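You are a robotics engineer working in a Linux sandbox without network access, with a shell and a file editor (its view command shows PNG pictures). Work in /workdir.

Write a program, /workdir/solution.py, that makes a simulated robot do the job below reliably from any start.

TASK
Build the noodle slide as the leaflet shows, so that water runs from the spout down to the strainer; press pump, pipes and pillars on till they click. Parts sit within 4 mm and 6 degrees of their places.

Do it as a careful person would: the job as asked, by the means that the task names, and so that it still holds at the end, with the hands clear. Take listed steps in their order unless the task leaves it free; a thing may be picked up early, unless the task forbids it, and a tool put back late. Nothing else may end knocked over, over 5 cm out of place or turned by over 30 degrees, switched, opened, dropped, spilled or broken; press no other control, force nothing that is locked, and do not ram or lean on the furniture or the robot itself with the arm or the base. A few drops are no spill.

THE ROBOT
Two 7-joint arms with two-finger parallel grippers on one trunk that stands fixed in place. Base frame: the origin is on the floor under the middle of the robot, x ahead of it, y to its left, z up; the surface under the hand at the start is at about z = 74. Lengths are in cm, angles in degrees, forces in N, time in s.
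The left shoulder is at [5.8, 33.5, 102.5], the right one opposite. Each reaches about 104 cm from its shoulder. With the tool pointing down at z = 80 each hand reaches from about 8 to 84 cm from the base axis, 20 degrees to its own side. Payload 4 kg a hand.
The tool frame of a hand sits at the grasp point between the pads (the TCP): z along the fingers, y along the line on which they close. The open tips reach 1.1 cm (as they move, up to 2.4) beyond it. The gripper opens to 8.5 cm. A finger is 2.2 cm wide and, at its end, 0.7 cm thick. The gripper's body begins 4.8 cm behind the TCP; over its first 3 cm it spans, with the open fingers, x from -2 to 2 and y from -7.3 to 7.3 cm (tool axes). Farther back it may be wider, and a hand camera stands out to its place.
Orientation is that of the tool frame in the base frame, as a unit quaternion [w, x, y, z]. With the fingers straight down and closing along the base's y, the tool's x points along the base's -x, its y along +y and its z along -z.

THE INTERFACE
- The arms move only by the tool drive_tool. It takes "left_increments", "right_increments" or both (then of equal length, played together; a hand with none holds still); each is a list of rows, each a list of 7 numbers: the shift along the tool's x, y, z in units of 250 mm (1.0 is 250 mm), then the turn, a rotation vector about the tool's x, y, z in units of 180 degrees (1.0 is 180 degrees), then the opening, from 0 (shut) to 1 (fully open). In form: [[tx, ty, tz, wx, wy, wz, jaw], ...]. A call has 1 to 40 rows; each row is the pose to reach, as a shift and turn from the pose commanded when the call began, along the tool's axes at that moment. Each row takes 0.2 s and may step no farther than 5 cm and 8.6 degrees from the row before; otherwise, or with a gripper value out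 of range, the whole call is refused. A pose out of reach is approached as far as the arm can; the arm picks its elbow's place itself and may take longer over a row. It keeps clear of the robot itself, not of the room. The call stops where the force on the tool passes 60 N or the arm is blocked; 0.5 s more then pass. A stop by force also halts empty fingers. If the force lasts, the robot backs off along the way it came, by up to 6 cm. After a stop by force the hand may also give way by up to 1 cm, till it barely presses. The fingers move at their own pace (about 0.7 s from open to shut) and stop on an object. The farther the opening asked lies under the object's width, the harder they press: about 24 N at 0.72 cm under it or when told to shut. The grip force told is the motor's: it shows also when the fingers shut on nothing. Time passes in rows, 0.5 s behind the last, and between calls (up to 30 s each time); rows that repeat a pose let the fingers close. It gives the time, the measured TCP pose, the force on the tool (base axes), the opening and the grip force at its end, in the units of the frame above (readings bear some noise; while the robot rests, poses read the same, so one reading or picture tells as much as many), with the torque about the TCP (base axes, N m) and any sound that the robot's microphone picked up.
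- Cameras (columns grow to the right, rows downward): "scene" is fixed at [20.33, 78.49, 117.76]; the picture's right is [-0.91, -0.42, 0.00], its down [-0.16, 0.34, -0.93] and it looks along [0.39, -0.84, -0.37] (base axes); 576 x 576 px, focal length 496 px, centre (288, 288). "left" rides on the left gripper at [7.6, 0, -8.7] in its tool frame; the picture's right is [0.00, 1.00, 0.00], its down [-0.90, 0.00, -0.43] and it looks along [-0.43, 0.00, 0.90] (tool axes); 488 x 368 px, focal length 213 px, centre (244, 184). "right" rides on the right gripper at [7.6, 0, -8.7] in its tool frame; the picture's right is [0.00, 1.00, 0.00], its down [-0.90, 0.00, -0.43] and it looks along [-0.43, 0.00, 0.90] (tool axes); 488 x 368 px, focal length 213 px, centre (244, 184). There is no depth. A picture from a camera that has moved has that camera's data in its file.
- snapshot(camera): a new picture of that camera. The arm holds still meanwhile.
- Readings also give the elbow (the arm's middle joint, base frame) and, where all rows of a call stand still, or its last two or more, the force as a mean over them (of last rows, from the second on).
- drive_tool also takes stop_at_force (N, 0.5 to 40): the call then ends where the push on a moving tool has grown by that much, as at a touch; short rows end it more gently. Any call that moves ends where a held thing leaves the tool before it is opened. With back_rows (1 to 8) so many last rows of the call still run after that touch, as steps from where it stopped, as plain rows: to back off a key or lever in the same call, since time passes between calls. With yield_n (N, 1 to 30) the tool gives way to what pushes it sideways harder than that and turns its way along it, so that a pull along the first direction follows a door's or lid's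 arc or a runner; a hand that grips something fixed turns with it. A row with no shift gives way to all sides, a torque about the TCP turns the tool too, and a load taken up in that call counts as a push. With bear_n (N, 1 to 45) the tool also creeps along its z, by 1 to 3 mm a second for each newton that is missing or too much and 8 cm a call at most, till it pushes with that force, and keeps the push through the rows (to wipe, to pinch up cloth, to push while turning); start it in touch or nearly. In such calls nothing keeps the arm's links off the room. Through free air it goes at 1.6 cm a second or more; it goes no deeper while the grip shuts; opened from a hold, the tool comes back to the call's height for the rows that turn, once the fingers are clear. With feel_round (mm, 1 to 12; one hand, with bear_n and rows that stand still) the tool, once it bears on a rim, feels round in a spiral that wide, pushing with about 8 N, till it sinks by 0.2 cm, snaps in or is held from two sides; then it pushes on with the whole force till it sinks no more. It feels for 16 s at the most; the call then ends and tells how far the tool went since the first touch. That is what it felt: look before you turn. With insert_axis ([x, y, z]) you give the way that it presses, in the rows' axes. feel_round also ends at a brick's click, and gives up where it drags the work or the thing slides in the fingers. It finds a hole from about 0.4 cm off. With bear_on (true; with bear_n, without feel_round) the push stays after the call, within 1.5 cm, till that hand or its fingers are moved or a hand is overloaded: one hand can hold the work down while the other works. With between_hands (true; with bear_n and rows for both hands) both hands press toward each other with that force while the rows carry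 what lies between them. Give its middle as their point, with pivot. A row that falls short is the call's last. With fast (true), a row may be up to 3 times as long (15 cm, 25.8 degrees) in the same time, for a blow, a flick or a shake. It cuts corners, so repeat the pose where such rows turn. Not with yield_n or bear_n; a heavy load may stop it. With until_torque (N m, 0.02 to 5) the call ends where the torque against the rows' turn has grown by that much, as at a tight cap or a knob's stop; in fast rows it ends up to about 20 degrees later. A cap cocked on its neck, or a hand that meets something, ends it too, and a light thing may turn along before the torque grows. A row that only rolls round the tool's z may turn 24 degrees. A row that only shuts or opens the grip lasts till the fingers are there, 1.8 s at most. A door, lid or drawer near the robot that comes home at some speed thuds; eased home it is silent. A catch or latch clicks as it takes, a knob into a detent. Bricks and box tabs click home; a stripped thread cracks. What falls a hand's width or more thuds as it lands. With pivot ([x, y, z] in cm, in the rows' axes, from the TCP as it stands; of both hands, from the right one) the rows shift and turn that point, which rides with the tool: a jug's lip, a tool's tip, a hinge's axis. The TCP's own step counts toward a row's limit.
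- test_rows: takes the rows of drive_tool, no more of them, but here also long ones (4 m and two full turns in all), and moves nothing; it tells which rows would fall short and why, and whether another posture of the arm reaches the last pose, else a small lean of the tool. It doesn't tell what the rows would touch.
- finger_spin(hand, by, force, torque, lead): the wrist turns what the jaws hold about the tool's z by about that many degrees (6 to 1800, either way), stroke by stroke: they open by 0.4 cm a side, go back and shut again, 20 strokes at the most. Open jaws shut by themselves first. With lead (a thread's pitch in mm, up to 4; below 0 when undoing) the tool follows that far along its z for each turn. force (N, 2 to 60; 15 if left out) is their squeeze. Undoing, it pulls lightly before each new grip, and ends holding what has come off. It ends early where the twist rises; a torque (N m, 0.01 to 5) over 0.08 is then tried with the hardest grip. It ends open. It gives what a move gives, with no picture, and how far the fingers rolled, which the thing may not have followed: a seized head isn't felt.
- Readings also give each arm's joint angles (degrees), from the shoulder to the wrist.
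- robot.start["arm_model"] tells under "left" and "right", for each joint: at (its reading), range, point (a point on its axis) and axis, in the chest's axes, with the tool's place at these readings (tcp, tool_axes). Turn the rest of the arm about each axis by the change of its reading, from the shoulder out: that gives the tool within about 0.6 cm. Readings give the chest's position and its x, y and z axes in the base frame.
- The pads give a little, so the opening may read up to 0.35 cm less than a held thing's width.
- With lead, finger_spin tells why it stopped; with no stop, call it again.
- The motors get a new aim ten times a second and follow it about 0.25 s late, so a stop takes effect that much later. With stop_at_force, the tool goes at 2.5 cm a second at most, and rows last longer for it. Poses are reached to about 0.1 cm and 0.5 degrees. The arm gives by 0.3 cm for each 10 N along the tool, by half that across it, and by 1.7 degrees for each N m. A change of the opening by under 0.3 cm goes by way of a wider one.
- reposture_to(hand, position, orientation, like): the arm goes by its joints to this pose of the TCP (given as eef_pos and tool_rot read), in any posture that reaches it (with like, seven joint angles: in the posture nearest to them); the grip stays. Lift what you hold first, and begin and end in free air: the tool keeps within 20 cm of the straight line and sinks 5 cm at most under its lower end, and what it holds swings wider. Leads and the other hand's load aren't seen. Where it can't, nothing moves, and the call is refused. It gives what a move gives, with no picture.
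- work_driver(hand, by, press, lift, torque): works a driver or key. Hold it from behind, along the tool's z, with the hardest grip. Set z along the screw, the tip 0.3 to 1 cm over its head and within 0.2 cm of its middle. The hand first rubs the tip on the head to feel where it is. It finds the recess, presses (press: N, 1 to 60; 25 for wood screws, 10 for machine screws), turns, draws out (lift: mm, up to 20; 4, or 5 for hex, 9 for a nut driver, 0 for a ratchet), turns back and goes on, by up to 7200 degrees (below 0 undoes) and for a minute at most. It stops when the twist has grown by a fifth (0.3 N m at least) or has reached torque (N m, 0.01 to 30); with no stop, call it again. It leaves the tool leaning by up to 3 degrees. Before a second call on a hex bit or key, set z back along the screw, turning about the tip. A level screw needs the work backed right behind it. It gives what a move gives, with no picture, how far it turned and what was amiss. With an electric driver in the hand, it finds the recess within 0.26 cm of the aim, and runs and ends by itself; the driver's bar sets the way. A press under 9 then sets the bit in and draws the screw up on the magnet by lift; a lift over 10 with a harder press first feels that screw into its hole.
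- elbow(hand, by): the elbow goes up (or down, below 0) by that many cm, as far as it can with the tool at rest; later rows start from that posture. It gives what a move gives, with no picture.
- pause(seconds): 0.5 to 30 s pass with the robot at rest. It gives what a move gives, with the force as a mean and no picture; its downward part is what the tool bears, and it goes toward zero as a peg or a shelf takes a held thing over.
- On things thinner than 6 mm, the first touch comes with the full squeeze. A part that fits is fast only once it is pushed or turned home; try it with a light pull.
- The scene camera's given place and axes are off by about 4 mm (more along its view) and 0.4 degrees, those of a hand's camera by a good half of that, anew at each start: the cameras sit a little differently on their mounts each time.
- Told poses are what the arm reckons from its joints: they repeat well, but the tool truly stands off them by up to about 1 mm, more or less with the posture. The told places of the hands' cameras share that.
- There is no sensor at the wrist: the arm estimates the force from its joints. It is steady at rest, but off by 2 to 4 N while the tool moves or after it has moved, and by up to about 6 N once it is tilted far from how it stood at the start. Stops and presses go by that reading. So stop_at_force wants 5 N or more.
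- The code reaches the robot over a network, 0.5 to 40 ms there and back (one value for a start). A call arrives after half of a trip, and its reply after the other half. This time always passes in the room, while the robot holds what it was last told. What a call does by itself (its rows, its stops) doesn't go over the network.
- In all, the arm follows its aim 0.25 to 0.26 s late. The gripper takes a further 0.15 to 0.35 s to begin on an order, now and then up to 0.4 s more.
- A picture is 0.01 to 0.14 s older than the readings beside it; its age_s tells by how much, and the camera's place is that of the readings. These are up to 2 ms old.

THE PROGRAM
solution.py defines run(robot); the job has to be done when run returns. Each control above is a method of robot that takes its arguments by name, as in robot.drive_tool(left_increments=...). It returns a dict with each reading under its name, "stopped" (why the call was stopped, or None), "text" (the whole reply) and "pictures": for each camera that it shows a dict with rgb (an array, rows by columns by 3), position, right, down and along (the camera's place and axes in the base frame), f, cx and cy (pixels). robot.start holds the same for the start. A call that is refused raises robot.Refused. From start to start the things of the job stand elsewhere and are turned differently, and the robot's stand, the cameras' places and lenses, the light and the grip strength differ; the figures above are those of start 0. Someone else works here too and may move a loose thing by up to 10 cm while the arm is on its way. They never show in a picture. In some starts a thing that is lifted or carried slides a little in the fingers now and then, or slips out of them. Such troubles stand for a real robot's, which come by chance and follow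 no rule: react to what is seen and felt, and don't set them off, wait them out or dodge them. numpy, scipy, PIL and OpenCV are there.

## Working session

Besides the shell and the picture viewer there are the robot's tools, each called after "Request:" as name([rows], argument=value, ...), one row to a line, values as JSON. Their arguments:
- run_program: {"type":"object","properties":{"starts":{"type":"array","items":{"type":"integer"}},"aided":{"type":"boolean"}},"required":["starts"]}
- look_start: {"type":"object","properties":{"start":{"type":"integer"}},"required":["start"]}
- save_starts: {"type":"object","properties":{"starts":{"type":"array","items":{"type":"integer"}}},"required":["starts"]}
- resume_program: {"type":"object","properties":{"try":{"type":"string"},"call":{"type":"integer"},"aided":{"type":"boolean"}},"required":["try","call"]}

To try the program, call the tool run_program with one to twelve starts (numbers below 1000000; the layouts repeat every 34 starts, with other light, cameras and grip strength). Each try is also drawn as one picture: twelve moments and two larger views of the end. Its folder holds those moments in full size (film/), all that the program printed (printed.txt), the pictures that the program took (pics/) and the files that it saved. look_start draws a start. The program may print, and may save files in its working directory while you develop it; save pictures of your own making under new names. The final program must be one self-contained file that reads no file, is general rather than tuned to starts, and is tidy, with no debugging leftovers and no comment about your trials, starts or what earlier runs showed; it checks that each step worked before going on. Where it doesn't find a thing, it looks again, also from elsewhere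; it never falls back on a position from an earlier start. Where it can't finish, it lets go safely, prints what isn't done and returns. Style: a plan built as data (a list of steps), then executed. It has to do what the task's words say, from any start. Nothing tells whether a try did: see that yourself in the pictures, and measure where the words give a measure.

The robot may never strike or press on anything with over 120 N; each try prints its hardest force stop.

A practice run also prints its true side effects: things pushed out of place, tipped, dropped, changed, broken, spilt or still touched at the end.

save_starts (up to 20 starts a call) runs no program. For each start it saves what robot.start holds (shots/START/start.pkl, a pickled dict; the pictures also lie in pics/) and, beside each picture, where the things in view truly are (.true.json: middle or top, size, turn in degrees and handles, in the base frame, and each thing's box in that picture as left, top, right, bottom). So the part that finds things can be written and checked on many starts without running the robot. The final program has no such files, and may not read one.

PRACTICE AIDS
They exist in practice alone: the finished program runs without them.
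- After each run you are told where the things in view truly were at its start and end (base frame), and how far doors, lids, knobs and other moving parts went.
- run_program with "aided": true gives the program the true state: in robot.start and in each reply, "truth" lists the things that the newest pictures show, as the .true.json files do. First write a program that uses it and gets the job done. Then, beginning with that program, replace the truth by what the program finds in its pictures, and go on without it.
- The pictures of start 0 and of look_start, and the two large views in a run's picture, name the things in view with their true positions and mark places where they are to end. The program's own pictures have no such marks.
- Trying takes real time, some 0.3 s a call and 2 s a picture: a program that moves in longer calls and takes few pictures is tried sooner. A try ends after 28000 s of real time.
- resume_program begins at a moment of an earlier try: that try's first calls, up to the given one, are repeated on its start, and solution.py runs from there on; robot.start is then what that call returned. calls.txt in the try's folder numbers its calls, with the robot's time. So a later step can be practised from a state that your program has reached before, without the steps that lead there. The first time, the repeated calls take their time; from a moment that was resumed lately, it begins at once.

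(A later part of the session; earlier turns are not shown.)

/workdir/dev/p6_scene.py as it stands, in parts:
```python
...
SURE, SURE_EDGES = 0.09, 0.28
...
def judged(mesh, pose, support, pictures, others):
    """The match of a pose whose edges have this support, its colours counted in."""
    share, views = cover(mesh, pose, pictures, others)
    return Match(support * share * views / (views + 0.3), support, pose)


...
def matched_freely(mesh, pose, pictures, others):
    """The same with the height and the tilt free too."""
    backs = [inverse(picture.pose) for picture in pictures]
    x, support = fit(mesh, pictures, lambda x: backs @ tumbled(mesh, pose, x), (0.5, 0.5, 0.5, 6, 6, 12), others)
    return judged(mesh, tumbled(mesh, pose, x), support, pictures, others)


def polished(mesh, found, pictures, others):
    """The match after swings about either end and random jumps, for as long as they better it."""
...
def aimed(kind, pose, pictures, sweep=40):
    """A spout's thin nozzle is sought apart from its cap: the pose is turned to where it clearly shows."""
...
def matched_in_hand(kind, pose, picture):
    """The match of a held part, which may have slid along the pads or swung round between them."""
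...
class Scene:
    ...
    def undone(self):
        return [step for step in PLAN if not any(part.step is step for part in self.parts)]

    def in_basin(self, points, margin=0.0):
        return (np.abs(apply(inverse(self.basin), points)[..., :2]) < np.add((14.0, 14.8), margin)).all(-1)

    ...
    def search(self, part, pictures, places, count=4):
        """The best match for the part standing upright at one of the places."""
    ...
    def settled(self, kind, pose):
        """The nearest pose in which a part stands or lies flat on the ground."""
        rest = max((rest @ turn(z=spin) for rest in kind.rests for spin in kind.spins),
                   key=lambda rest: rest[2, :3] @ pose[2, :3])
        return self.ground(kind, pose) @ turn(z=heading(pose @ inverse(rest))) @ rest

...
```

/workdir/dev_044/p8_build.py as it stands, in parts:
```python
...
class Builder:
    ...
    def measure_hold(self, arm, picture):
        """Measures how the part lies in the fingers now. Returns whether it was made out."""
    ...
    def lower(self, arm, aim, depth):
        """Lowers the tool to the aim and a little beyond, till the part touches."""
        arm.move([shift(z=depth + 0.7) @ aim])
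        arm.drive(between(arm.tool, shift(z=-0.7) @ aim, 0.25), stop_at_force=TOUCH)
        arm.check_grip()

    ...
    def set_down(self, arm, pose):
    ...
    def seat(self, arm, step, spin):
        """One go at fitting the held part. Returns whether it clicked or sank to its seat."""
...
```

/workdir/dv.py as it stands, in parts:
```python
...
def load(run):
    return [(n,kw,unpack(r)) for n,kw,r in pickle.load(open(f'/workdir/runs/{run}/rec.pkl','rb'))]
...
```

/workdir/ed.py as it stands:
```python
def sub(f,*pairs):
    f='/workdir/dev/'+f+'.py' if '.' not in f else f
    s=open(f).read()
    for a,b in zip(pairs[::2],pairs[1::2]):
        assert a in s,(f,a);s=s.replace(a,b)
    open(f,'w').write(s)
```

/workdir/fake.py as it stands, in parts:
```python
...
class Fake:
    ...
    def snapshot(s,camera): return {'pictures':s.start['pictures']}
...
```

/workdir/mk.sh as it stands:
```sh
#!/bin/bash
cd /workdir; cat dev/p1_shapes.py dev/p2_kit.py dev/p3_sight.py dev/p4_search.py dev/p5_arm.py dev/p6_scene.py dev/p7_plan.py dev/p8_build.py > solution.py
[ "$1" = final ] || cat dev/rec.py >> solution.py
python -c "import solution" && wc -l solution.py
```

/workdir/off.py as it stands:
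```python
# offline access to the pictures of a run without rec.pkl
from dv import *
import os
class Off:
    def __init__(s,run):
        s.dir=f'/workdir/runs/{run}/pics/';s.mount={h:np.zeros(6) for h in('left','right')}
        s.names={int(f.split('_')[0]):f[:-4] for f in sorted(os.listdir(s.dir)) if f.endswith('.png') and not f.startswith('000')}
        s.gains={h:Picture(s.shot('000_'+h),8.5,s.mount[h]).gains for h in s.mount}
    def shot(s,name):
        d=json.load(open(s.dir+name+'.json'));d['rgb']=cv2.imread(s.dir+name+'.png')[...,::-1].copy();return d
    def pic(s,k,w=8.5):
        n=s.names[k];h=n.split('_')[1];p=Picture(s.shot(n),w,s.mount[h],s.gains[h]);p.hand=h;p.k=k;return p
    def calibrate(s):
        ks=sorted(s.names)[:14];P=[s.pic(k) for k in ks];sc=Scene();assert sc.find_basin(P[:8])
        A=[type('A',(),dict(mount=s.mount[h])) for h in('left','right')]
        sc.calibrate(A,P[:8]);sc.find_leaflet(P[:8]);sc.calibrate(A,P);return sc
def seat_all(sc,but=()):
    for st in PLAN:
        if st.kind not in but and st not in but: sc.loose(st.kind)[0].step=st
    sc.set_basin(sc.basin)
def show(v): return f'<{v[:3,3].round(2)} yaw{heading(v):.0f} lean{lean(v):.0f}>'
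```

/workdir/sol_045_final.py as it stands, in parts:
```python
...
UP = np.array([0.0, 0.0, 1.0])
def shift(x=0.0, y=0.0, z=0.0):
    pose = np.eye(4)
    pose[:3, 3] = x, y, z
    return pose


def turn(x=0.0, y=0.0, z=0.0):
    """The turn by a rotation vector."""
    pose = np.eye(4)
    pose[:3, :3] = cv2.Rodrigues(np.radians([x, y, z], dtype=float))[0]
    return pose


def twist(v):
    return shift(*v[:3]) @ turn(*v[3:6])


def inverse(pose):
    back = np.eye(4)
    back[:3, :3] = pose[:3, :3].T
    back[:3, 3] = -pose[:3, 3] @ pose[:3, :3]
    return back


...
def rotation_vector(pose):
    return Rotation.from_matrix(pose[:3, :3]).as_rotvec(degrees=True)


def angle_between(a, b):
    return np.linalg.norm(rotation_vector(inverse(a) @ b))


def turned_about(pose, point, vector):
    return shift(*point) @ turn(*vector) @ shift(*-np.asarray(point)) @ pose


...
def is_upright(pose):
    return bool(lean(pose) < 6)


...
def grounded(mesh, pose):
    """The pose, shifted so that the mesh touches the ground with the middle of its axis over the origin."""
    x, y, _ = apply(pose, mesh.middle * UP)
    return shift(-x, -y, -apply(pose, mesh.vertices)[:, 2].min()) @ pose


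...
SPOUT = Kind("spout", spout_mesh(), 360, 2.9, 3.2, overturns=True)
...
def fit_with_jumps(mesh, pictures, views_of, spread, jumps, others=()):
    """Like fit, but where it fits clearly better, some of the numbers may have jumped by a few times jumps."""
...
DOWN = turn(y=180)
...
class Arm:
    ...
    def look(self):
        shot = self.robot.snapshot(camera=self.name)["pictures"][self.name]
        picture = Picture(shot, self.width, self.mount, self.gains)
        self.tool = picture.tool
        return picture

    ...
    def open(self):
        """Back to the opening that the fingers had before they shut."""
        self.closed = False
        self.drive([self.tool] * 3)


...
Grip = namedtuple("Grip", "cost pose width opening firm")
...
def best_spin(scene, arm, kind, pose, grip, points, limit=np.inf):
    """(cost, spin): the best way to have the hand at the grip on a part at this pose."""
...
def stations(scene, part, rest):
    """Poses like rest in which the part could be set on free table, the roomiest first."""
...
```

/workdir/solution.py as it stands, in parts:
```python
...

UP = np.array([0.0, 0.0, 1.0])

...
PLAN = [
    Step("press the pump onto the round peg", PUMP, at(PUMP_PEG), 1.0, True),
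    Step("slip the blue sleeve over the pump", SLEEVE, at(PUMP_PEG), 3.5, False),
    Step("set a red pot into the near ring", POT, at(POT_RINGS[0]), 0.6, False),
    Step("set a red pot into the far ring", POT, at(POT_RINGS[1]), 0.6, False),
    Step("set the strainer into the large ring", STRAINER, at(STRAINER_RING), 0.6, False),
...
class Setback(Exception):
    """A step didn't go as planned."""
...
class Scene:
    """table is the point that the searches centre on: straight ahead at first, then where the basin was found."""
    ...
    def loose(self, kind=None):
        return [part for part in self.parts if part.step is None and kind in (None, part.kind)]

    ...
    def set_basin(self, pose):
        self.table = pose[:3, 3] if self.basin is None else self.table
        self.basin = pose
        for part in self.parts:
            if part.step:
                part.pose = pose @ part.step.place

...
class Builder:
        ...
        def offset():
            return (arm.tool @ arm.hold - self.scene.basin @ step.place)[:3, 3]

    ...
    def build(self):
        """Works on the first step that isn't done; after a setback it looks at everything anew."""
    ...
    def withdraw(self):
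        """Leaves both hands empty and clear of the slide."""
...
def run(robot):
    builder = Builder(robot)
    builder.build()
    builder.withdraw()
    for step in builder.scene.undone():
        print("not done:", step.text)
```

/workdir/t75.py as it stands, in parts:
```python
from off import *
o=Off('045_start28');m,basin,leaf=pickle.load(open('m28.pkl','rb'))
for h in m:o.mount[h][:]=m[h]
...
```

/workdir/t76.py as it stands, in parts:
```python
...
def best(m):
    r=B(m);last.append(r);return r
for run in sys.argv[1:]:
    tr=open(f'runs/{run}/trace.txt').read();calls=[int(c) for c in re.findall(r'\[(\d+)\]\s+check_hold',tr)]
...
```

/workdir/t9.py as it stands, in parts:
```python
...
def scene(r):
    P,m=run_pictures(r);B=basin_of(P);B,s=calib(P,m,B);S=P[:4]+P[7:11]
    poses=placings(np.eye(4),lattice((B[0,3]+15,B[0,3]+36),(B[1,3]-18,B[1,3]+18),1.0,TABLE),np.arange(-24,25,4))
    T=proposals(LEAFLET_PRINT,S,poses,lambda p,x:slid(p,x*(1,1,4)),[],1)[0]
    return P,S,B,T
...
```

```bash
cd /workdir; sed -i 's/^for run in sys.argv\[1:\]:/import dv;dv.best=best\nfor run in sys.argv[1:]:/' t76.py
(python t76.py 044_start15{0,1,2,3,4,5} > o1.txt 2>&1 & python t76.py 044_start17{0,1,2,3,4,5} > o2.txt 2>&1; wait); cat o1.txt o2.txt > o3.txt; wc -l o3.txt; head -17 o3.txt; echo; grep -E "ALARM|MISS" o3.txt
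```

```text
194 o3.txt
044_start150 58 pump q0.35 e0.51 d0.09 a2 | swung 0.35 a2 d0.07  | from 40: q0.35 e0.52 d0.07 a2  0.9s
044_start150 78 sleeve q0.20 e0.44 d0.02 a2 | swung 0.20 a2 d0.04  | from 58: q0.12 e0.25 d2.56 a85 MISS 0.9s
044_start150 98 pot q0.42 e0.63 d0.08 a0 | swung 0.42 a0 d0.07  | from -37: q0.42 e0.63 d0.08 a0  0.9s
044_start150 117 pot q0.39 e0.53 d0.03 a0 | swung 0.40 a0 d0.04  | from 42: q0.38 e0.51 d0.03 a0  0.9s
044_start150 136 strainer q0.30 e0.46 d0.10 a0 | swung 0.31 a1 d0.11  | from 50: q0.30 e0.47 d0.10 a1  1.0s
044_start150 155 green q0.46 e0.63 d0.03 a1 | swung 0.47 a1 d0.03  | from 52: q0.46 e0.63 d0.06 a0  1.0s
044_start150 174 white q0.25 e0.47 d0.03 a0 | swung 0.27 a0 d0.34  | from 38: q0.27 e0.48 d0.12 a1  0.7s
044_start150 193 blue q0.38 e0.58 d0.03 a0 | swung 0.38 a1 d0.11  | from -28: q0.33 e0.51 d0.47 a3  0.7s
044_start150 212 yellow q0.42 e0.62 d0.09 a0 | swung 0.43 a0 d0.14  | from -50: q0.42 e0.62 d0.13 a0  0.8s
044_start150 231 red q0.37 e0.65 d0.07 a0 | swung 0.39 a0 d0.13  | from -59: q0.39 e0.68 d0.14 a0  0.8s
044_start150 275 chute q0.32 e0.44 d0.10 a1 | swung 0.35 a1 d0.23  | from -49: q0.35 e0.48 d0.24 a1  1.5s
044_start150 295 chute q0.36 e0.49 d0.13 a0 | swung 0.38 a0 d0.24  | from 26: q0.38 e0.52 d0.24 a0  1.6s
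044_start150 315 chute q0.32 e0.47 d0.08 a0 | swung 0.34 a1 d0.25  | from -41: q0.34 e0.49 d0.25 a1  1.4s
044_start150 336 chute q0.28 e0.43 d0.13 a0 | swung 0.28 a0 d0.28  | from -51: q0.29 e0.46 d0.34 a0  1.6s
044_start150 355 brown q0.32 e0.51 d0.07 a1 | swung 0.32 a1 d0.09  | from -57: q0.27 e0.41 d0.66 a4 MISS 0.8s
044_start150 375 spout q0.40 e0.54 d0.03 a0 | swung 0.39 a0 d0.13  | from -38: q0.40 e0.53 d0.11 a0  0.8s
044_start151 59 pump q0.26 e0.39 d0.06 a0 | swung 0.26 a1 d0.12  | from 46: q0.29 e0.44 d0.09 a2  1.1s

044_start150 78 sleeve q0.20 e0.44 d0.02 a2 | swung 0.20 a2 d0.04  | from 58: q0.12 e0.25 d2.56 a85 MISS 0.9s
044_start150 355 brown q0.32 e0.51 d0.07 a1 | swung 0.32 a1 d0.09  | from -57: q0.27 e0.41 d0.66 a4 MISS 0.8s
044_start151 78 sleeve q0.20 e0.38 d0.03 a1 | swung 0.22 a1 d0.12  | from 30: q0.13 e0.27 d1.53 a50 MISS 0.9s
044_start151 137 strainer q0.25 e0.38 d0.06 a0 | swung 0.25 a0 d0.09  | from 47: q0.14 e0.19 d1.76 a48 MISS 1.0s
044_start151 178 white q0.27 e0.66 d0.08 a0 | swung 0.26 a0 d0.15  | from -23: q0.15 e0.41 d1.40 a2 MISS 0.8s
044_start151 220 yellow q0.37 e0.60 d0.05 a0 | swung 0.38 a0 d0.06  | from 31: q0.24 e0.43 d1.43 a16 MISS 0.9s
044_start151 259 chute q0.32 e0.43 d0.15 a1 | swung 0.37 a1 d0.69  | from -31: q0.36 e0.51 d0.68 a1 MISS 1.7s
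044_start151 278 chute q0.23 e0.36 d0.11 a1 | swung 0.24 a1 d0.17  | from -52: q0.19 e0.31 d0.93 a0 MISS 2.0s
044_start151 339 brown q0.24 e0.44 d0.03 a1 | swung 0.23 a1 d0.28  | from -21: q0.13 e0.25 d1.36 a10 MISS 1.0s
044_start151 359 spout q0.35 e0.54 d0.03 a0 | swung 0.35 a0 d0.07  | from 53: q0.23 e0.30 d0.78 a64 MISS 1.0s
044_start152 106 sleeve q0.26 e0.38 d0.05 a0 | swung 0.27 a1 d0.13  | from -28: q0.20 e0.31 d1.22 a28 MISS 1.0s
044_start152 278 chute q0.36 e0.49 d0.15 a0 | swung 0.37 a0 d0.18  | from 34: q0.26 e0.35 d0.52 a0 MISS 1.7s
044_start152 318 chute q0.34 e0.50 d0.08 a0 | swung 0.36 a1 d0.24  | from -30: q0.31 e0.46 d0.59 a5 MISS 1.3s
044_start153 166 strainer q0.22 e0.33 d0.14 a0 | swung 0.23 a0 d0.15  | from 33: q0.14 e0.20 d2.00 a36 MISS 1.4s
044_start153 225 blue q0.33 e0.50 d0.34 a1 | swung 0.25 a0 d0.93  | from 48: q0.14 e0.28 d2.93 a48 MISS 0.8s
044_start153 244 yellow q0.31 e0.47 d0.19 a0 | swung 0.24 a0 d0.62  | from -23: q0.15 e0.33 d3.99 a23 MISS 0.8s
044_start153 263 red q0.43 e0.64 d0.18 a1 | swung 0.44 a1 d0.22  | from -25: q0.32 e0.49 d0.76 a4 MISS 0.8s
044_start153 303 chute q0.31 e0.44 d0.38 a1 | swung 0.29 a1 d0.59  | from -41: q0.24 e0.38 d0.78 a3 MISS 1.8s
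044_start153 323 chute q0.26 e0.45 d0.12 a0 | swung 0.26 a0 d0.14  | from -59: q0.26 e0.38 d0.45 a7 MISS 1.1s
044_start153 343 chute q0.24 e0.41 d0.15 a0 | swung 0.26 a1 d0.63  | from -54: q0.28 e0.43 d0.64 a1 MISS 1.3s
044_start153 362 brown q0.24 e0.38 d0.23 a0 | swung 0.20 a2 d0.60  | from 49: q0.13 e0.22 d2.20 a49 MISS 1.0s
044_start153 381 spout q0.24 e0.38 d0.06 a0 | swung 0.28 a1 d0.24  | from -29: q0.23 e0.40 d1.29 a5 MISS 0.9s
044_start154 79 sleeve q0.23 e0.34 d0.14 a0 | swung 0.25 a1 d0.20  | from -32: q0.16 e0.24 d0.90 a32 MISS 1.0s
044_start154 98 pot q0.34 e0.46 d0.05 a0 | swung 0.34 a0 d0.06  | from -28: q0.18 e0.25 d0.91 a28 MISS 1.1s
044_start154 193 blue q0.25 e0.40 d0.04 a0 | swung 0.29 a0 d0.17  | from 50: q0.09 e0.20 d2.10 a39 MISS 0.9s
044_start154 212 yellow q0.24 e0.38 d0.12 a0 | swung 0.27 a1 d0.33  | from -56: q0.20 e0.35 d0.89 a2 MISS 0.9s
044_start154 231 red q0.32 e0.51 d0.06 a1 | swung 0.32 a0 d0.14  | from -32: q0.26 e0.42 d0.65 a3 MISS 1.0s
044_start154 314 chute q0.30 e0.47 d0.10 a0 | swung 0.33 a1 d0.32  | from -38: q0.21 e0.32 d0.96 a8 MISS 1.2s
044_start154 333 brown q0.24 e0.38 d0.11 a1 | swung 0.20 a2 d0.21  | from -25: q0.09 e0.15 d0.74 a15 MISS 0.9s
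044_start154 352 spout q0.18 e0.34 d0.11 a0 | swung 0.18 a2 d0.61  | from -42: q0.07 e0.13 d1.18 a42 MISS 0.9s
044_start155 77 sleeve q0.25 e0.47 d0.05 a1 | swung 0.27 a1 d0.16  | from -49: q0.19 e0.30 d0.90 a37 MISS 0.9s
044_start155 136 strainer q0.26 e0.40 d0.08 a0 | swung 0.26 a0 d0.09  | from 51: q0.15 e0.22 d2.24 a51 MISS 1.2s
044_start155 215 yellow q0.37 e0.51 d0.08 a0 | swung 0.37 a1 d0.11  | from 40: q0.29 e0.42 d0.82 a7 MISS 0.9s
044_start155 350 spout q0.41 e0.57 d0.04 a0 | swung 0.40 a0 d0.06  | from 25: q0.26 e0.38 d0.57 a22 MISS 0.8s
044_start170 135 strainer q0.28 e0.42 d0.08 a0 | swung 0.28 a0 d0.09  | from 50: q0.14 e0.22 d2.47 a50 MISS 1.1s
044_start170 192 blue q0.33 e0.54 d0.04 a0 | swung 0.34 a0 d0.09  | from -28: q0.20 e0.37 d0.57 a12 MISS 0.7s
044_start170 329 brown q0.07 e0.17 d0.20 a0 | swung 0.07 a1 d0.73  | from -57: q0.01 e0.04 d3.46 a57 MISS 0.9s
044_start171 103 sleeve q0.21 e0.46 d0.05 a2 | swung 0.21 a2 d0.08  | from 30: q0.21 e0.33 d1.57 a46 MISS 0.9s
044_start171 180 green q0.43 e0.60 d0.12 a0 | swung 0.39 a0 d0.10  | from 52: q0.27 e0.39 d0.95 a3 MISS 0.9s
044_start171 218 blue q0.35 e0.52 d0.07 a0 | swung 0.36 a0 d0.14  | from 55: q0.12 e0.25 d3.72 a55 MISS 0.7s
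044_start171 275 chute q0.33 e0.45 d0.12 a1 | swung 0.35 a1 d0.27  | from -31: q0.28 e0.39 d0.81 a1 MISS 1.6s
044_start171 332 chute q0.30 e0.48 d0.09 a1 | swung 0.32 a0 d0.28  | from -37: q0.18 e0.28 d1.02 a8 MISS 1.4s
044_start171 351 brown q0.27 e0.44 d0.06 a0 | swung 0.28 a0 d0.08  | from -21: q0.12 e0.19 d1.69 a21 MISS 1.0s
044_start172 80 sleeve q0.20 e0.38 d0.03 a1 | swung 0.22 a2 d0.10  | from -28: q0.13 e0.23 d0.50 a28 MISS 0.9s
044_start172 158 green q0.34 e0.47 d0.07 a0 | swung 0.33 a0 d0.07  | from -20: q0.25 e0.35 d0.51 a1 MISS 1.0s
044_start172 294 chute q0.33 e0.49 d0.09 a0 | swung 0.34 a1 d0.26  | from -30: q0.30 e0.45 d0.66 a4 MISS 1.4s
044_start172 334 brown q0.19 e0.30 d0.03 a0 | swung 0.19 a1 d0.08  | from -25: q0.18 e0.29 d0.58 a2 MISS 1.0s
044_start173 197 white q0.23 e0.41 d0.07 a0 | swung 0.23 a1 d0.14  | from 48: q0.12 e0.24 d2.28 a60 MISS 0.7s
044_start173 235 yellow q0.34 e0.54 d0.05 a0 | swung 0.34 a0 d0.07  | from -25: q0.22 e0.38 d0.76 a5 MISS 0.8s
044_start173 354 brown q0.21 e0.38 d0.15 a0 | swung 0.20 a2 d0.41  | from -29: q0.09 e0.14 d2.64 a29 MISS 1.0s
044_start174 101 sleeve q0.27 e0.43 d0.03 a1 | swung 0.27 a1 d0.05  | from -32: q0.20 e0.28 d1.54 a50 MISS 0.9s
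044_start174 120 pot q0.31 e0.49 d0.08 a0 | swung 0.32 a1 d0.11  | from -28: q0.18 e0.31 d0.93 a20 MISS 1.0s
044_start174 141 pot q0.27 e0.45 d0.06 a1 | swung 0.27 a1 d0.07  | from 50: q0.22 e0.36 d0.51 a1 MISS 1.0s
044_start174 179 green q0.40 e0.55 d0.03 a1 | swung 0.40 a1 d0.04  | from -40: q0.34 e0.49 d0.55 a3 MISS 1.0s
044_start174 497 brown q0.27 e0.45 d0.07 a1 | swung 0.25 a1 d0.36  | from -25: q0.18 e0.29 d1.58 a14 MISS 1.0s
044_start174 516 spout q0.26 e0.39 d0.04 a0 | swung 0.29 a10 d0.20  | from -42: q0.29 e0.46 d0.25 a11 MISS 0.9s
044_start175 78 sleeve q0.23 e0.43 d0.02 a0 | swung 0.24 a1 d0.04  | from -49: q0.14 e0.19 d1.22 a49 MISS 0.8s
044_start175 211 yellow q0.39 e0.56 d0.10 a0 | swung 0.42 a0 d0.13  | from 40: q0.31 e0.45 d0.89 a5 MISS 0.8s
044_start175 249 chute q0.29 e0.40 d0.11 a1 | swung 0.32 a1 d0.24  | from -22: q0.31 e0.45 d0.71 a1 MISS 1.6s
```

```bash
cd /workdir; cat > e.py <<'EOF'
from ed import sub
sub('p6_scene',
'''    view, hold = inverse(picture.pose) @ tool, inverse(tool) @ pose

    def fitted(method, start, *limits):
        x, support = method(mesh, [picture], lambda x: [view @ twist(x) @ start], *limits)
        return judged(mesh, tool @ twist(x) @ start, support, [picture], [])

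    near = fitted(fit_with_jumps, inverse(tool) @ aimed(kind, pose, [picture]),
                  (0.08, 0.03, 0.04, 0.2, 0.5, 2 if kind is SPOUT else 0.5), (0.35, 0, 0.35, 0, 4, 0))
    swings = [shift(x, 0, z) @ turned_about(hold, 1.4 * UP, (0, angle, 0))
              for x, z, angle in itertools.product((-0.6, 0, 0.6), (0, 0.7, 1.4), range(-72, 73, 12))]
    swung = best([fitted(fit, swing, (0.3, 0.03, 0.3, 0.2, 5, 2)) for swing in swings])
    return swung if swung.quality > 1.3 * near.quality + SURE else near
''','''    view, back = inverse(picture.pose) @ tool, inverse(tool)

    def fitted(method, hold, *limits):
        x, support = method(mesh, [picture], lambda x: [view @ twist(x) @ hold], *limits)
        return judged(mesh, tool @ twist(x) @ hold, support, [picture], [])

    def swung(pose, xs, zs, angles):
        holds = [shift(x, 0, z) @ turned_about(back @ pose, 1.4 * UP, (0, angle, 0))
                 for x, z, angle in itertools.product(xs, zs, angles)]
        return best([fitted(fit, hold, (0.3, 0.03, 0.3, 0.2, 5, 2)) for hold in holds])

    near = fitted(fit_with_jumps, back @ aimed(kind, pose, [picture]),
                  (0.08, 0.03, 0.04, 0.2, 0.5, 2 if kind is SPOUT else 0.5), (0.35, 0, 0.35, 0, 4, 0))
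    rough = swung(pose, (-0.6, 0, 0.6), (0, 0.7, 1.4), range(-72, 73, 8))
    far = swung(rough.pose, (-0.3, 0, 0.3), (-0.7, -0.35, 0, 0.35, 0.7), (-5, 0, 5))
    return far if far.quality > 1.2 * near.quality + 0.5 * SURE else near
''')
EOF
python e.py; 
(python t76.py 044_start15{0,1,2,3,4,5} 043_start14{4,5} > o1.txt 2>&1 & python t76.py 044_start17{0,1,2,3,4,5} 043_start14{8,9} > o2.txt 2>&1; wait); cat o1.txt o2.txt > o3.txt; wc -l o3.txt;  grep -c MISS o3.txt; grep -E "ALARM|MISS" o3.txt; python - <<'EOF'
import re
r=[(float(m[2])-1.2*float(m[1]),l.strip()[:80]) for l in open('/workdir/o3.txt') if (m:=re.search(r' q([\d.]+) .*?swung ([\d.]+)',l))]
for x in sorted(r)[-8:]: print(x)
EOF
```

```text
260 o3.txt
25
044_start151 259 chute q0.32 e0.43 d0.15 a1 | swung 0.38 a1 d0.79  | from -31: q0.38 e0.53 d0.79 a1 MISS 2.6s
044_start151 278 chute q0.23 e0.36 d0.11 a1 | swung 0.26 a1 d0.28  | from -52: q0.24 e0.38 d1.00 a0 MISS 2.9s
044_start151 339 brown q0.24 e0.44 d0.03 a1 | swung 0.24 a2 d0.46  | from -21: q0.23 e0.42 d0.50 a2 MISS 1.4s
044_start152 106 sleeve q0.26 e0.38 d0.05 a0 | swung 0.28 a1 d0.15  | from -28: q0.20 e0.31 d1.22 a28 MISS 1.4s
044_start152 318 chute q0.34 e0.50 d0.08 a0 | swung 0.37 a1 d0.11  | from -30: q0.31 e0.46 d0.59 a5 MISS 2.0s
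044_start153 303 chute q0.31 e0.44 d0.38 a1 | swung 0.32 a1 d0.69  | from -41: q0.32 e0.46 d0.69 a1 MISS 2.6s
044_start153 323 chute q0.26 e0.45 d0.12 a0 | swung 0.26 a6 d0.48  | from -59: q0.26 e0.39 d0.43 a6 MISS 2.1s
044_start153 343 chute q0.24 e0.41 d0.15 a0 | swung 0.30 a0 d0.90  | from -54: q0.30 e0.45 d0.90 a0 MISS 2.2s
044_start153 381 spout q0.24 e0.38 d0.06 a0 | swung 0.28 a2 d0.30  | from -29: q0.23 e0.40 d1.29 a5 MISS 1.3s
044_start154 352 spout q0.18 e0.34 d0.11 a0 | swung 0.19 a4 d0.29  | from -42: q0.19 e0.34 d0.54 a1 MISS 1.5s
044_start155 136 strainer q0.26 e0.40 d0.08 a0 | swung 0.27 a0 d0.10  | from 51: q0.24 e0.35 d0.58 a70 MISS 2.0s
043_start144 376 chute q0.33 e0.45 d0.30 a0 | swung 0.33 a0 d0.30  | from -25: q0.30 e0.45 d0.62 a0 MISS 2.5s
044_start171 103 sleeve q0.21 e0.46 d0.05 a2 | swung 0.22 a2 d0.06  | from 30: q0.22 e0.34 d1.65 a47 MISS 1.5s
044_start172 294 chute q0.33 e0.49 d0.09 a0 | swung 0.35 a0 d0.30  | from -30: q0.30 e0.45 d0.66 a4 MISS 1.8s
044_start174 516 spout q0.26 e0.39 d0.04 a0 | swung 0.30 a10 d0.23  | from -42: q0.29 e0.46 d0.16 a9 MISS 1.3s
044_start175 154 green q0.25 e0.34 d0.07 a0 | swung 0.33 a3 d0.69  | from 44: q0.32 e0.45 d0.77 a3 MISS 1.6s
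044_start175 249 chute q0.29 e0.40 d0.11 a1 | swung 0.32 a1 d0.26  | from -22: q0.31 e0.45 d0.71 a1 MISS 2.1s
043_start148 279 yellow q0.34 e0.53 d0.12 a9 | swung 0.34 a9 d0.12 ALARM | from 21: q0.35 e0.54 d0.13 a9 MISS 1.1s
043_start148 358 chute q0.32 e0.43 d0.36 a1 | swung 0.32 a1 d0.37  | from -25: q0.24 e0.36 d0.76 a0 MISS 2.6s
043_start148 466 chute q0.13 e0.20 d0.05 a0 | swung 0.13 a10 d1.56  | from 23: q0.13 e0.34 d1.82 a5 MISS 2.4s
043_start148 527 chute q0.29 e0.45 d0.24 a1 | swung 0.29 a0 d0.27  | from 25: q0.27 e0.42 d0.59 a0 MISS 2.1s
043_start149 170 strainer q0.27 e0.40 d0.21 a1 | swung 0.28 a5 d0.20  | from -58: q0.23 e0.35 d2.70 a58 MISS 2.0s
043_start149 352 yellow q0.18 e0.38 d0.10 a0 | swung 0.25 a15 d1.61  | from 53: q0.25 e0.48 d1.63 a15 MISS 1.0s
043_start149 372 red q0.17 e0.35 d0.09 a0 | swung 0.17 a0 d0.12  | from 35: q0.17 e0.37 d0.51 a3 MISS 1.1s
043_start149 505 brown q0.18 e0.45 d0.06 a0 | swung 0.18 a1 d0.07  | from -20: q0.12 e0.29 d0.70 a7 MISS 1.3s
(-0.0020000000000000018, '044_start152 86 pump q0.31 e0.46 d0.04 a0 | swung 0.37 a2 d0.20  | from -46: q0.')
(0.0, '043_start148 60 pump q0.10 e0.27 d0.06 a0 | swung 0.12 a2 d0.10  | from -44: q0.')
(0.0020000000000000018, '044_start154 212 yellow q0.24 e0.38 d0.12 a0 | swung 0.29 a1 d0.32  | from -56: ')
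(0.006000000000000005, '044_start154 231 red q0.32 e0.51 d0.06 a1 | swung 0.39 a1 d0.27  | from -32: q0.')
(0.01200000000000001, '044_start153 343 chute q0.24 e0.41 d0.15 a0 | swung 0.30 a0 d0.90  | from -54: q')
(0.020000000000000018, '044_start154 193 blue q0.25 e0.40 d0.04 a0 | swung 0.32 a0 d0.14  | from 50: q0.')
(0.030000000000000027, '044_start175 154 green q0.25 e0.34 d0.07 a0 | swung 0.33 a3 d0.69  | from 44: q0')
(0.034, '043_start149 352 yellow q0.18 e0.38 d0.10 a0 | swung 0.25 a15 d1.61  | from 53: ')
```

```bash
cd /workdir; cat > e.py <<'EOF'
from ed import sub
sub('p6_scene',
'''    return far if far.quality > 1.2 * near.quality + 0.5 * SURE else near
''','''    return far if far.quality > 1.2 * near.quality + 0.5 * SURE and angle_between(far.pose, near.pose) > 10 else near
''',
'''        """The best match for the part near one of the places, also where it lies or leans on something."""
''','''        """The best match for the part near one of the places, lying or leaning on something, or askew on its seat."""
''',
'''        fine = [polished(mesh, match, pictures, others) for match in rough]
        rests = [self.settled(kind, match.pose) for match in rough + fine]
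        rests += [self.basin @ step.place for step in self.undone()[:1] if step.kind is kind and step.clicks]
''','''        fine = [polished(mesh, match, pictures, others) for match in rough]
        rests = [self.settled(kind, match.pose) for match in rough + fine]
        for step in self.undone()[:1]:
            if step.kind is kind and step.clicks:
                rests.append(self.basin @ step.place)
            elif step.kind is kind:
                fine.append(polished(mesh, matched_freely(mesh, self.basin @ step.place, pictures, others), pictures, others))
''')
sub('p7_plan',
'''def plan_detour(scene''','''def plan_return(scene, arm):
    """Where the held part is set down: where it stood, else on free table, upright if the hold allows."""
    part, grip = arm.held, Grip(0, inverse(arm.hold), arm.width, arm.opening, False)
    points, hanging = scene.points(part), grounded(part.kind.mesh, DOWN @ arm.hold)
    home = [arm.source] if is_upright(arm.source) and not scene.in_basin(arm.source[:3, 3]) else []
    for pose in itertools.chain(home, stations(scene, part, np.eye(4)), stations(scene, part, hanging)):
        spin = best_spin(scene, arm, part.kind, pose, grip, points)[1]
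        if spin is not None:
            return pose @ turn(z=spin)
    return arm.source


def plan_detour(scene''')
sub('p8_build',
'''        kind, view = arm.held.kind, inverse(picture.pose) @ arm.tool
        hold = inverse(arm.tool) @ aimed(kind, arm.tool @ arm.hold, [picture])
        x, support = fit_with_jumps(kind.mesh, [picture], lambda x: [view @ twist(x) @ hold],
                                    (0.08, 0.03, 0.04, 0.2, 0.5, 2 if kind is SPOUT else 0.5), (0.35, 0, 0.35, 0, 4, 0))
        arm.hold = twist(x) @ hold
        return support > 0.12
''','''        found = matched_in_hand(arm.held.kind, arm.tool @ arm.hold, picture)
        swing = abs(rotation_vector(inverse(arm.tool) @ found.pose @ inverse(arm.hold))[1])
        arm.hold = inverse(arm.tool) @ found.pose
        return found.edges > 0.12 and swing < 15
''',
'''Measures how the part lies in the fingers now. Returns whether it was made out."""''','''Measures how the part lies in the fingers now. Returns whether it was made out and hasn't swung round."""''',
'''        self.measure_hold(arm, arm.look())
        self.lower(arm, pose @ inverse(arm.hold), 0.8)
''','''        self.measure_hold(arm, arm.look())
        self.lower(arm, pose @ inverse(arm.hold), 0.8)
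''',
'''        part.pose = pose if pose is arm.source else self.scene.settled(part.kind, pose)
''','''        part.pose, part.dropped = self.scene.settled(part.kind, pose), part.dropped or not is_upright(pose)
''',
'''                self.set_down(arm, arm.source)
''','''                self.set_down(arm, plan_return(self.scene, arm))
''',
'''            transfer.part.dropped |= not is_upright(transfer.part.pose)
''','''            transfer.part.dropped |= not is_upright(transfer.part.pose)
''')
EOF
python e.py; grep -n "set_down" -A16 dev/p8_build.py | sed -n 1,22p
```

```text
160:    def set_down(self, arm, pose):
161-        part = arm.held
162-        self.travel(arm, arm.leaned(shift(z=HOVER + 1) @ pose @ inverse(arm.hold)))
163-        self.measure_hold(arm, arm.look())
164-        self.lower(arm, pose @ inverse(arm.hold), 0.8)
165-        # A part that is stood up may come to rest on the slanting fingers; drawn out level, they don't lift it.
166-        aside = shift(*-4.5 * unit(arm.tool[:3, 2] * (1, 1, 0)) + 0.1 * UP) @ arm.tool
167-        if lean(arm.tool @ DOWN) > 45 and clearance(hand_boxes(arm.opening), aside, self.scene.points(part)) > 0.3:
168-            arm.open()
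169-            arm.move(between(arm.tool, aside, 0.6))
170-        self.let_go(arm)
171-        part.pose, part.dropped = self.scene.settled(part.kind, pose), part.dropped or not is_upright(pose)
172-        self.scene.relocate(part, arm.look())
173-
174-    def drag(self, part, arm, pose, stroke):
175-        """Lowers the shut fingers onto the part's back or behind it, and takes it along."""
176-        self.make_ready(arm)
--
230:                self.set_down(arm, plan_return(self.scene, arm))
231-            elif (arm.closed or arm.tool[2, 3] < TABLE + 8
232-                  or clearance(hand_boxes(arm.width), arm.tool, self.scene.points()) < 2):
233-                self.let_go(arm)
```

```bash
cd /workdir; cat > e.py <<'EOF'
from ed import sub
sub('p8_build',
'''Returns whether it was made out and hasn't swung round."""''','''Returns whether it was made out."""''',
'''        return found.edges > 0.12 and swing < 15
''','''        if swing > 15:
            raise Setback(f"the {arm.held.kind.name} has swung round in the fingers")
        return found.edges > 0.12
''',
'''        part.pose, part.dropped = self.scene.settled(part.kind, pose), part.dropped or not is_upright(pose)
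''','''        part.pose = self.scene.settled(part.kind, pose)
        part.dropped |= not is_upright(pose)
''',
'''        self.measure_hold(arm, arm.look())
        return "snap" in arm.heard or offset()[2] < 0.55 * step.depth
''','''        if "snap" in arm.heard:
            return True
        self.measure_hold(arm, arm.look())
        return offset()[2] < 0.55 * step.depth
''')
sub('p6_scene',
'''        for step in self.undone()[:1]:
            if step.kind is kind and step.clicks:
                rests.append(self.basin @ step.place)
            elif step.kind is kind:
                fine.append(polished(mesh, matched_freely(mesh, self.basin @ step.place, pictures, others), pictures, others))
''','''        for step in self.undone()[:1]:
            seat = self.basin @ step.place
            if step.kind is kind and step.clicks:
                rests.append(seat)
            elif step.kind is kind:
                fine.append(polished(mesh, matched_freely(mesh, seat, pictures, others), pictures, others))
''')
EOF
python e.py; cat > mk28.py <<'EOF'
from off import *
import subprocess
o=Off('045_start28');m,basin,leaf=pickle.load(open('m28.pkl','rb'));subprocess.run('./mk.sh')
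p=o.pic(392,3.2);src=shift(36.92,25.42,74)@turn(z=-72);hold=inverse(p.tool)@src
A=lambda v:'np.array('+repr(np.asarray(v).tolist())+')'
open('solution.py','a').write(f'''
def _run(robot):
    robot.start = {{**robot.pause(seconds=.5), 'pictures': {{h: robot.snapshot(camera=h)['pictures'][h] for h in ('left', 'right')}}}}
    b = Builder(robot); L, R = b.arms; sc = b.scene = Scene()
    L.mount[:], R.mount[:] = {A(m['left'])}, {A(m['right'])}; L.gains, R.gains = np.float32({A(o.gains['left'])}), np.float32({A(o.gains['right'])})
    sc.set_basin({A(basin)}); sc.leaflet = {A(leaf)}; b.calibrated = True; b.surveys = 1
    for st in PLAN[:-1]: sc.loose(st.kind)[0].step = st
    sc.set_basin(sc.basin); sp = sc.loose()[0]; R.opening = 4.7
    if R.width < 4:
        R.closed, R.held, R.hold, R.source, R.girth = True, sp, {A(hold)}, {A(src)}, 3.2; sp.pose = R.source
        try: print(b.seat(R, PLAN[-1], 0))
        except Setback as e: print(e)
    else: sp.dropped = True
    b.build(); b.withdraw(); print(sc.undone())
''')
EOF
python mk28.py; python -c "import solution"
```

```text
1951 solution.py
```

Request:
resume_program(try="045_start28", call=353, aided=true)

```text
start 28: the program ran to its end; ended at 660 s after 64 calls; force stops 0; side effects: none; picture: runs/046_start28/film.png
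truly, at the start (base frame, cm): green chute middle [44.6, 31.6, 76.4], turned -92.0 degrees; green chute middle [54.1, 32.1, 76.4], turned 86.0 degrees; green chute middle [61.2, 30.6, 76.4], turned -90.0 degrees; green chute middle [79.1, 33.6, 76.4], turned -27.0 degrees; blue filter sleeve middle [46.6, -45.1, 75.4], turned 110.0 degrees; water spout middle [37.6, 23.1, 75.6], turned -72.0 degrees; noodle strainer middle [44.5, -20.4, 76.0], turned -179.0 degrees; red relish pot middle [45.8, -30.3, 76.0], turned -104.0 degrees; red relish pot middle [37.7, -33.4, 76.0], turned 149.0 degrees; red pillar middle [69.9, -24.6, 82.4], turned -169.0 degrees; yellow pillar middle [79.9, -37.9, 80.4], turned -108.0 degrees; blue pillar middle [63.2, -21.5, 78.4], turned 108.0 degrees; white pillar middle [66.6, -36.6, 76.4], turned 28.0 degrees; little white pump middle [53.3, -42.9, 76.4], turned -79.0 degrees; long green pipe middle [56.5, -35.4, 79.9], turned -103.0 degrees; short brown pipe middle [69.7, -17.0, 78.3], turned -170.0 degrees
truly, at the end (base frame, cm): green chute middle [58.2, 10.5, 80.4], turned -180.0 degrees; green chute middle [48.0, 3.7, 92.4], turned -90.0 degrees; green chute middle [54.8, -6.5, 88.4], turned 0.0 degrees; green chute middle [65.0, 0.3, 84.4], turned 89.0 degrees; blue filter sleeve middle [52.0, 6.6, 76.0], turned 168.0 degrees; water spout middle [50.3, 8.2, 97.2], turned 136.0 degrees; noodle strainer middle [47.4, 11.5, 76.6], turned -171.0 degrees; red relish pot middle [54.4, -0.5, 76.6], turned -45.0 degrees; red relish pot middle [59.9, 1.7, 76.6], turned -174.0 degrees; red pillar middle [48.0, 3.6, 83.0], turned 180.0 degrees; yellow pillar middle [54.9, -6.5, 81.0], turned -90.0 degrees; blue pillar middle [65.0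, 0.4, 79.0], turned 89.0 degrees; white pillar middle [58.1, 10.5, 77.0], turned 0.0 degrees; little white pump middle [52.0, 6.5, 77.0], turned -98.0 degrees; long green pipe middle [52.0, 6.5, 83.9], turned -55.0 degrees; short brown pipe middle [52.0, 6.5, 92.7], turned 131.0 degrees
the spout has swung round in the fingers
[]
```

Request:
resume_program(try="045_start28", call=362, aided=true)

```text
start 28: the program ran to its end; ended at 674 s after 64 calls; force stops 0; side effects: none; picture: runs/047_start28/film.png
truly, at the start (base frame, cm): green chute middle [44.6, 31.6, 76.4], turned -92.0 degrees; green chute middle [54.1, 32.1, 76.4], turned 86.0 degrees; green chute middle [61.2, 30.6, 76.4], turned -90.0 degrees; green chute middle [79.1, 33.6, 76.4], turned -27.0 degrees; blue filter sleeve middle [46.6, -45.1, 75.4], turned 110.0 degrees; water spout middle [37.6, 23.1, 75.6], turned -72.0 degrees; noodle strainer middle [44.5, -20.4, 76.0], turned -179.0 degrees; red relish pot middle [45.8, -30.3, 76.0], turned -104.0 degrees; red relish pot middle [37.7, -33.4, 76.0], turned 149.0 degrees; red pillar middle [69.9, -24.6, 82.4], turned -169.0 degrees; yellow pillar middle [79.9, -37.9, 80.4], turned -108.0 degrees; blue pillar middle [63.2, -21.5, 78.4], turned 108.0 degrees; white pillar middle [66.6, -36.6, 76.4], turned 28.0 degrees; little white pump middle [53.3, -42.9, 76.4], turned -79.0 degrees; long green pipe middle [56.5, -35.4, 79.9], turned -103.0 degrees; short brown pipe middle [69.7, -17.0, 78.3], turned -170.0 degrees
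truly, at the end (base frame, cm): green chute middle [58.2, 10.5, 80.4], turned -180.0 degrees; green chute middle [48.0, 3.7, 92.4], turned -90.0 degrees; green chute middle [54.8, -6.5, 88.4], turned 0.0 degrees; green chute middle [65.0, 0.3, 84.4], turned 89.0 degrees; blue filter sleeve middle [52.0, 6.6, 76.0], turned 168.0 degrees; water spout middle [50.2, 8.1, 97.2], turned 140.0 degrees; noodle strainer middle [47.4, 11.5, 76.6], turned -171.0 degrees; red relish pot middle [54.4, -0.5, 76.6], turned -45.0 degrees; red relish pot middle [59.9, 1.7, 76.6], turned -174.0 degrees; red pillar middle [48.0, 3.6, 83.0], turned 180.0 degrees; yellow pillar middle [54.9, -6.5, 81.0], turned -90.0 degrees; blue pillar middle [65.0, 0.4, 79.0], turned 89.0 degrees; white pillar middle [58.1, 10.5, 77.0], turned 0.0 degrees; little white pump middle [52.0, 6.5, 77.0], turned -98.0 degrees; long green pipe middle [52.0, 6.5, 83.9], turned -55.0 degrees; short brown pipe middle [52.0, 6.5, 92.7], turned 131.0 degrees
the spout has swung round in the fingers
[]
```

```bash
cd /workdir; for r in 046 047; do echo == $r; grep -v misfit runs/${r}_start28/trace.txt | cut -c1-230; done
```

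```text
== 046
[7]    !! seat the spout has swung round in the fingers
[11]     check_hold -> ([-0.02  0.    0.02  0.   -0.31 -0.16] 0.62)
[13]       {'stop_at_force': 8.0} -> [63.49, -25.63, 77.66] F[-2.1, -0.4, 0.8] w3.19 stopped in row 10 (right hand): the force on the tool changed by as mu 
[16]     relocate ->  spout<[ 63.44 -23.99  74.  ] yaw89.8 lean0.0> 
[16]     set_down ->   28s
[16] look_again 
[35]     track_basin -> True <[56.53  2.11 74.  ] yaw-0.0 lean0.0> 
[35]     find_parts ->  spout:[ 63.4 -23.9] 
[35]     find_toppled ->   
[35] attempt  set the spout on the brown pipe, over the top chute 0
[35] pick  T(1.6 right spout <[ 63.37 -23.91  74.  ] yaw89.0 lean0.0> tilt0 o4.7 [0.  0.  2.9] 0 0)
[38]     relocate ->  spout<[ 63.32 -23.87  74.  ] yaw90.1 lean0.0> 
[40]       {'stop_at_force': 9.0} -> [63.26, -23.86, 76.89] F[-0.8, -0.7, 0.3] w4.71  
[44]     pick ->  w3.19 hold <[-0.02  0.05 -0.03] yaw-0.2 lean0.1> 30s
[48]     check_hold -> ([-0.02  0.02  0.    0.01 -0.01 -0.  ] 0.46)
[48]     track_basin -> True <[56.51  2.11 74.  ] yaw0.1 lean0.0> 
[50]       {'stop_at_force': 8.0} -> [51.98, 6.66, 98.62] F[-2.4, -1.1, 0.5] w3.19 stopped in row 11 (right hand): the force on the tool changed by as mu 
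[50]     seat -> True gap 0.09 28s
[53]     track_basin -> True <[56.52  2.04 74.  ] yaw0.0 lean0.0> 
[53]     fit_part ->   66s
[63]     track_basin -> True <[56.53  2.13 74.  ] yaw0.0 lean0.0> 
== 047
[7]    !! seat the spout has swung round in the fingers
[11]     check_hold -> ([-0.02 -0.    0.02  0.01 -0.37  0.01] 0.64)
[13]       {'stop_at_force': 8.0} -> [63.49, -25.66, 77.67] F[-1.9, -0.7, -0.4] w3.19 stopped in row 10 (right hand): the force on the tool changed by as mu 
[16]     relocate ->  spout<[ 63.51 -24.08  74.  ] yaw89.8 lean0.0> 
[16]     set_down ->   41s
[16] look_again 
[35]     track_basin -> True <[56.51  2.14 74.  ] yaw-0.1 lean0.0> 
[35]     find_parts ->  spout:[ 63.5 -23.9] 
[35]     find_toppled ->   
[35] attempt  set the spout on the brown pipe, over the top chute 0
[35] pick  T(1.6 right spout <[ 63.48 -23.89  74.  ] yaw88.6 lean0.0> tilt0 o4.7 [0.  0.  2.9] 0 0)
[38]     relocate ->  spout<[ 63.49 -23.92  74.  ] yaw90.3 lean0.0> 
[40]       {'stop_at_force': 9.0} -> [63.51, -23.98, 76.88] F[-1.0, -0.9, -0.2] w4.71  
[44]     pick ->  w3.19 hold <[ 0.04  0.05 -0.02] yaw0.6 lean0.2> 51s
[48]     check_hold -> ([-0.01  0.01  0.01  0.02 -0.28  0.1 ] 0.31)
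[48]     track_basin -> True <[56.47  2.18 74.  ] yaw0.0 lean0.0> 
[50]       {'stop_at_force': 8.0} -> [51.96, 6.67, 98.6] F[-1.4, -2.7, 0.2] w3.16 stopped in row 12 (right hand): the force on the tool changed by as mu 
[50]     seat -> True gap 0.06 37s
[53]     track_basin -> True <[56.42  2.16 74.  ] yaw0.1 lean0.0> 
[53]     fit_part ->   95s
[63]     track_basin -> True <[56.56  2.13 74.  ] yaw0.0 lean0.0> 
```

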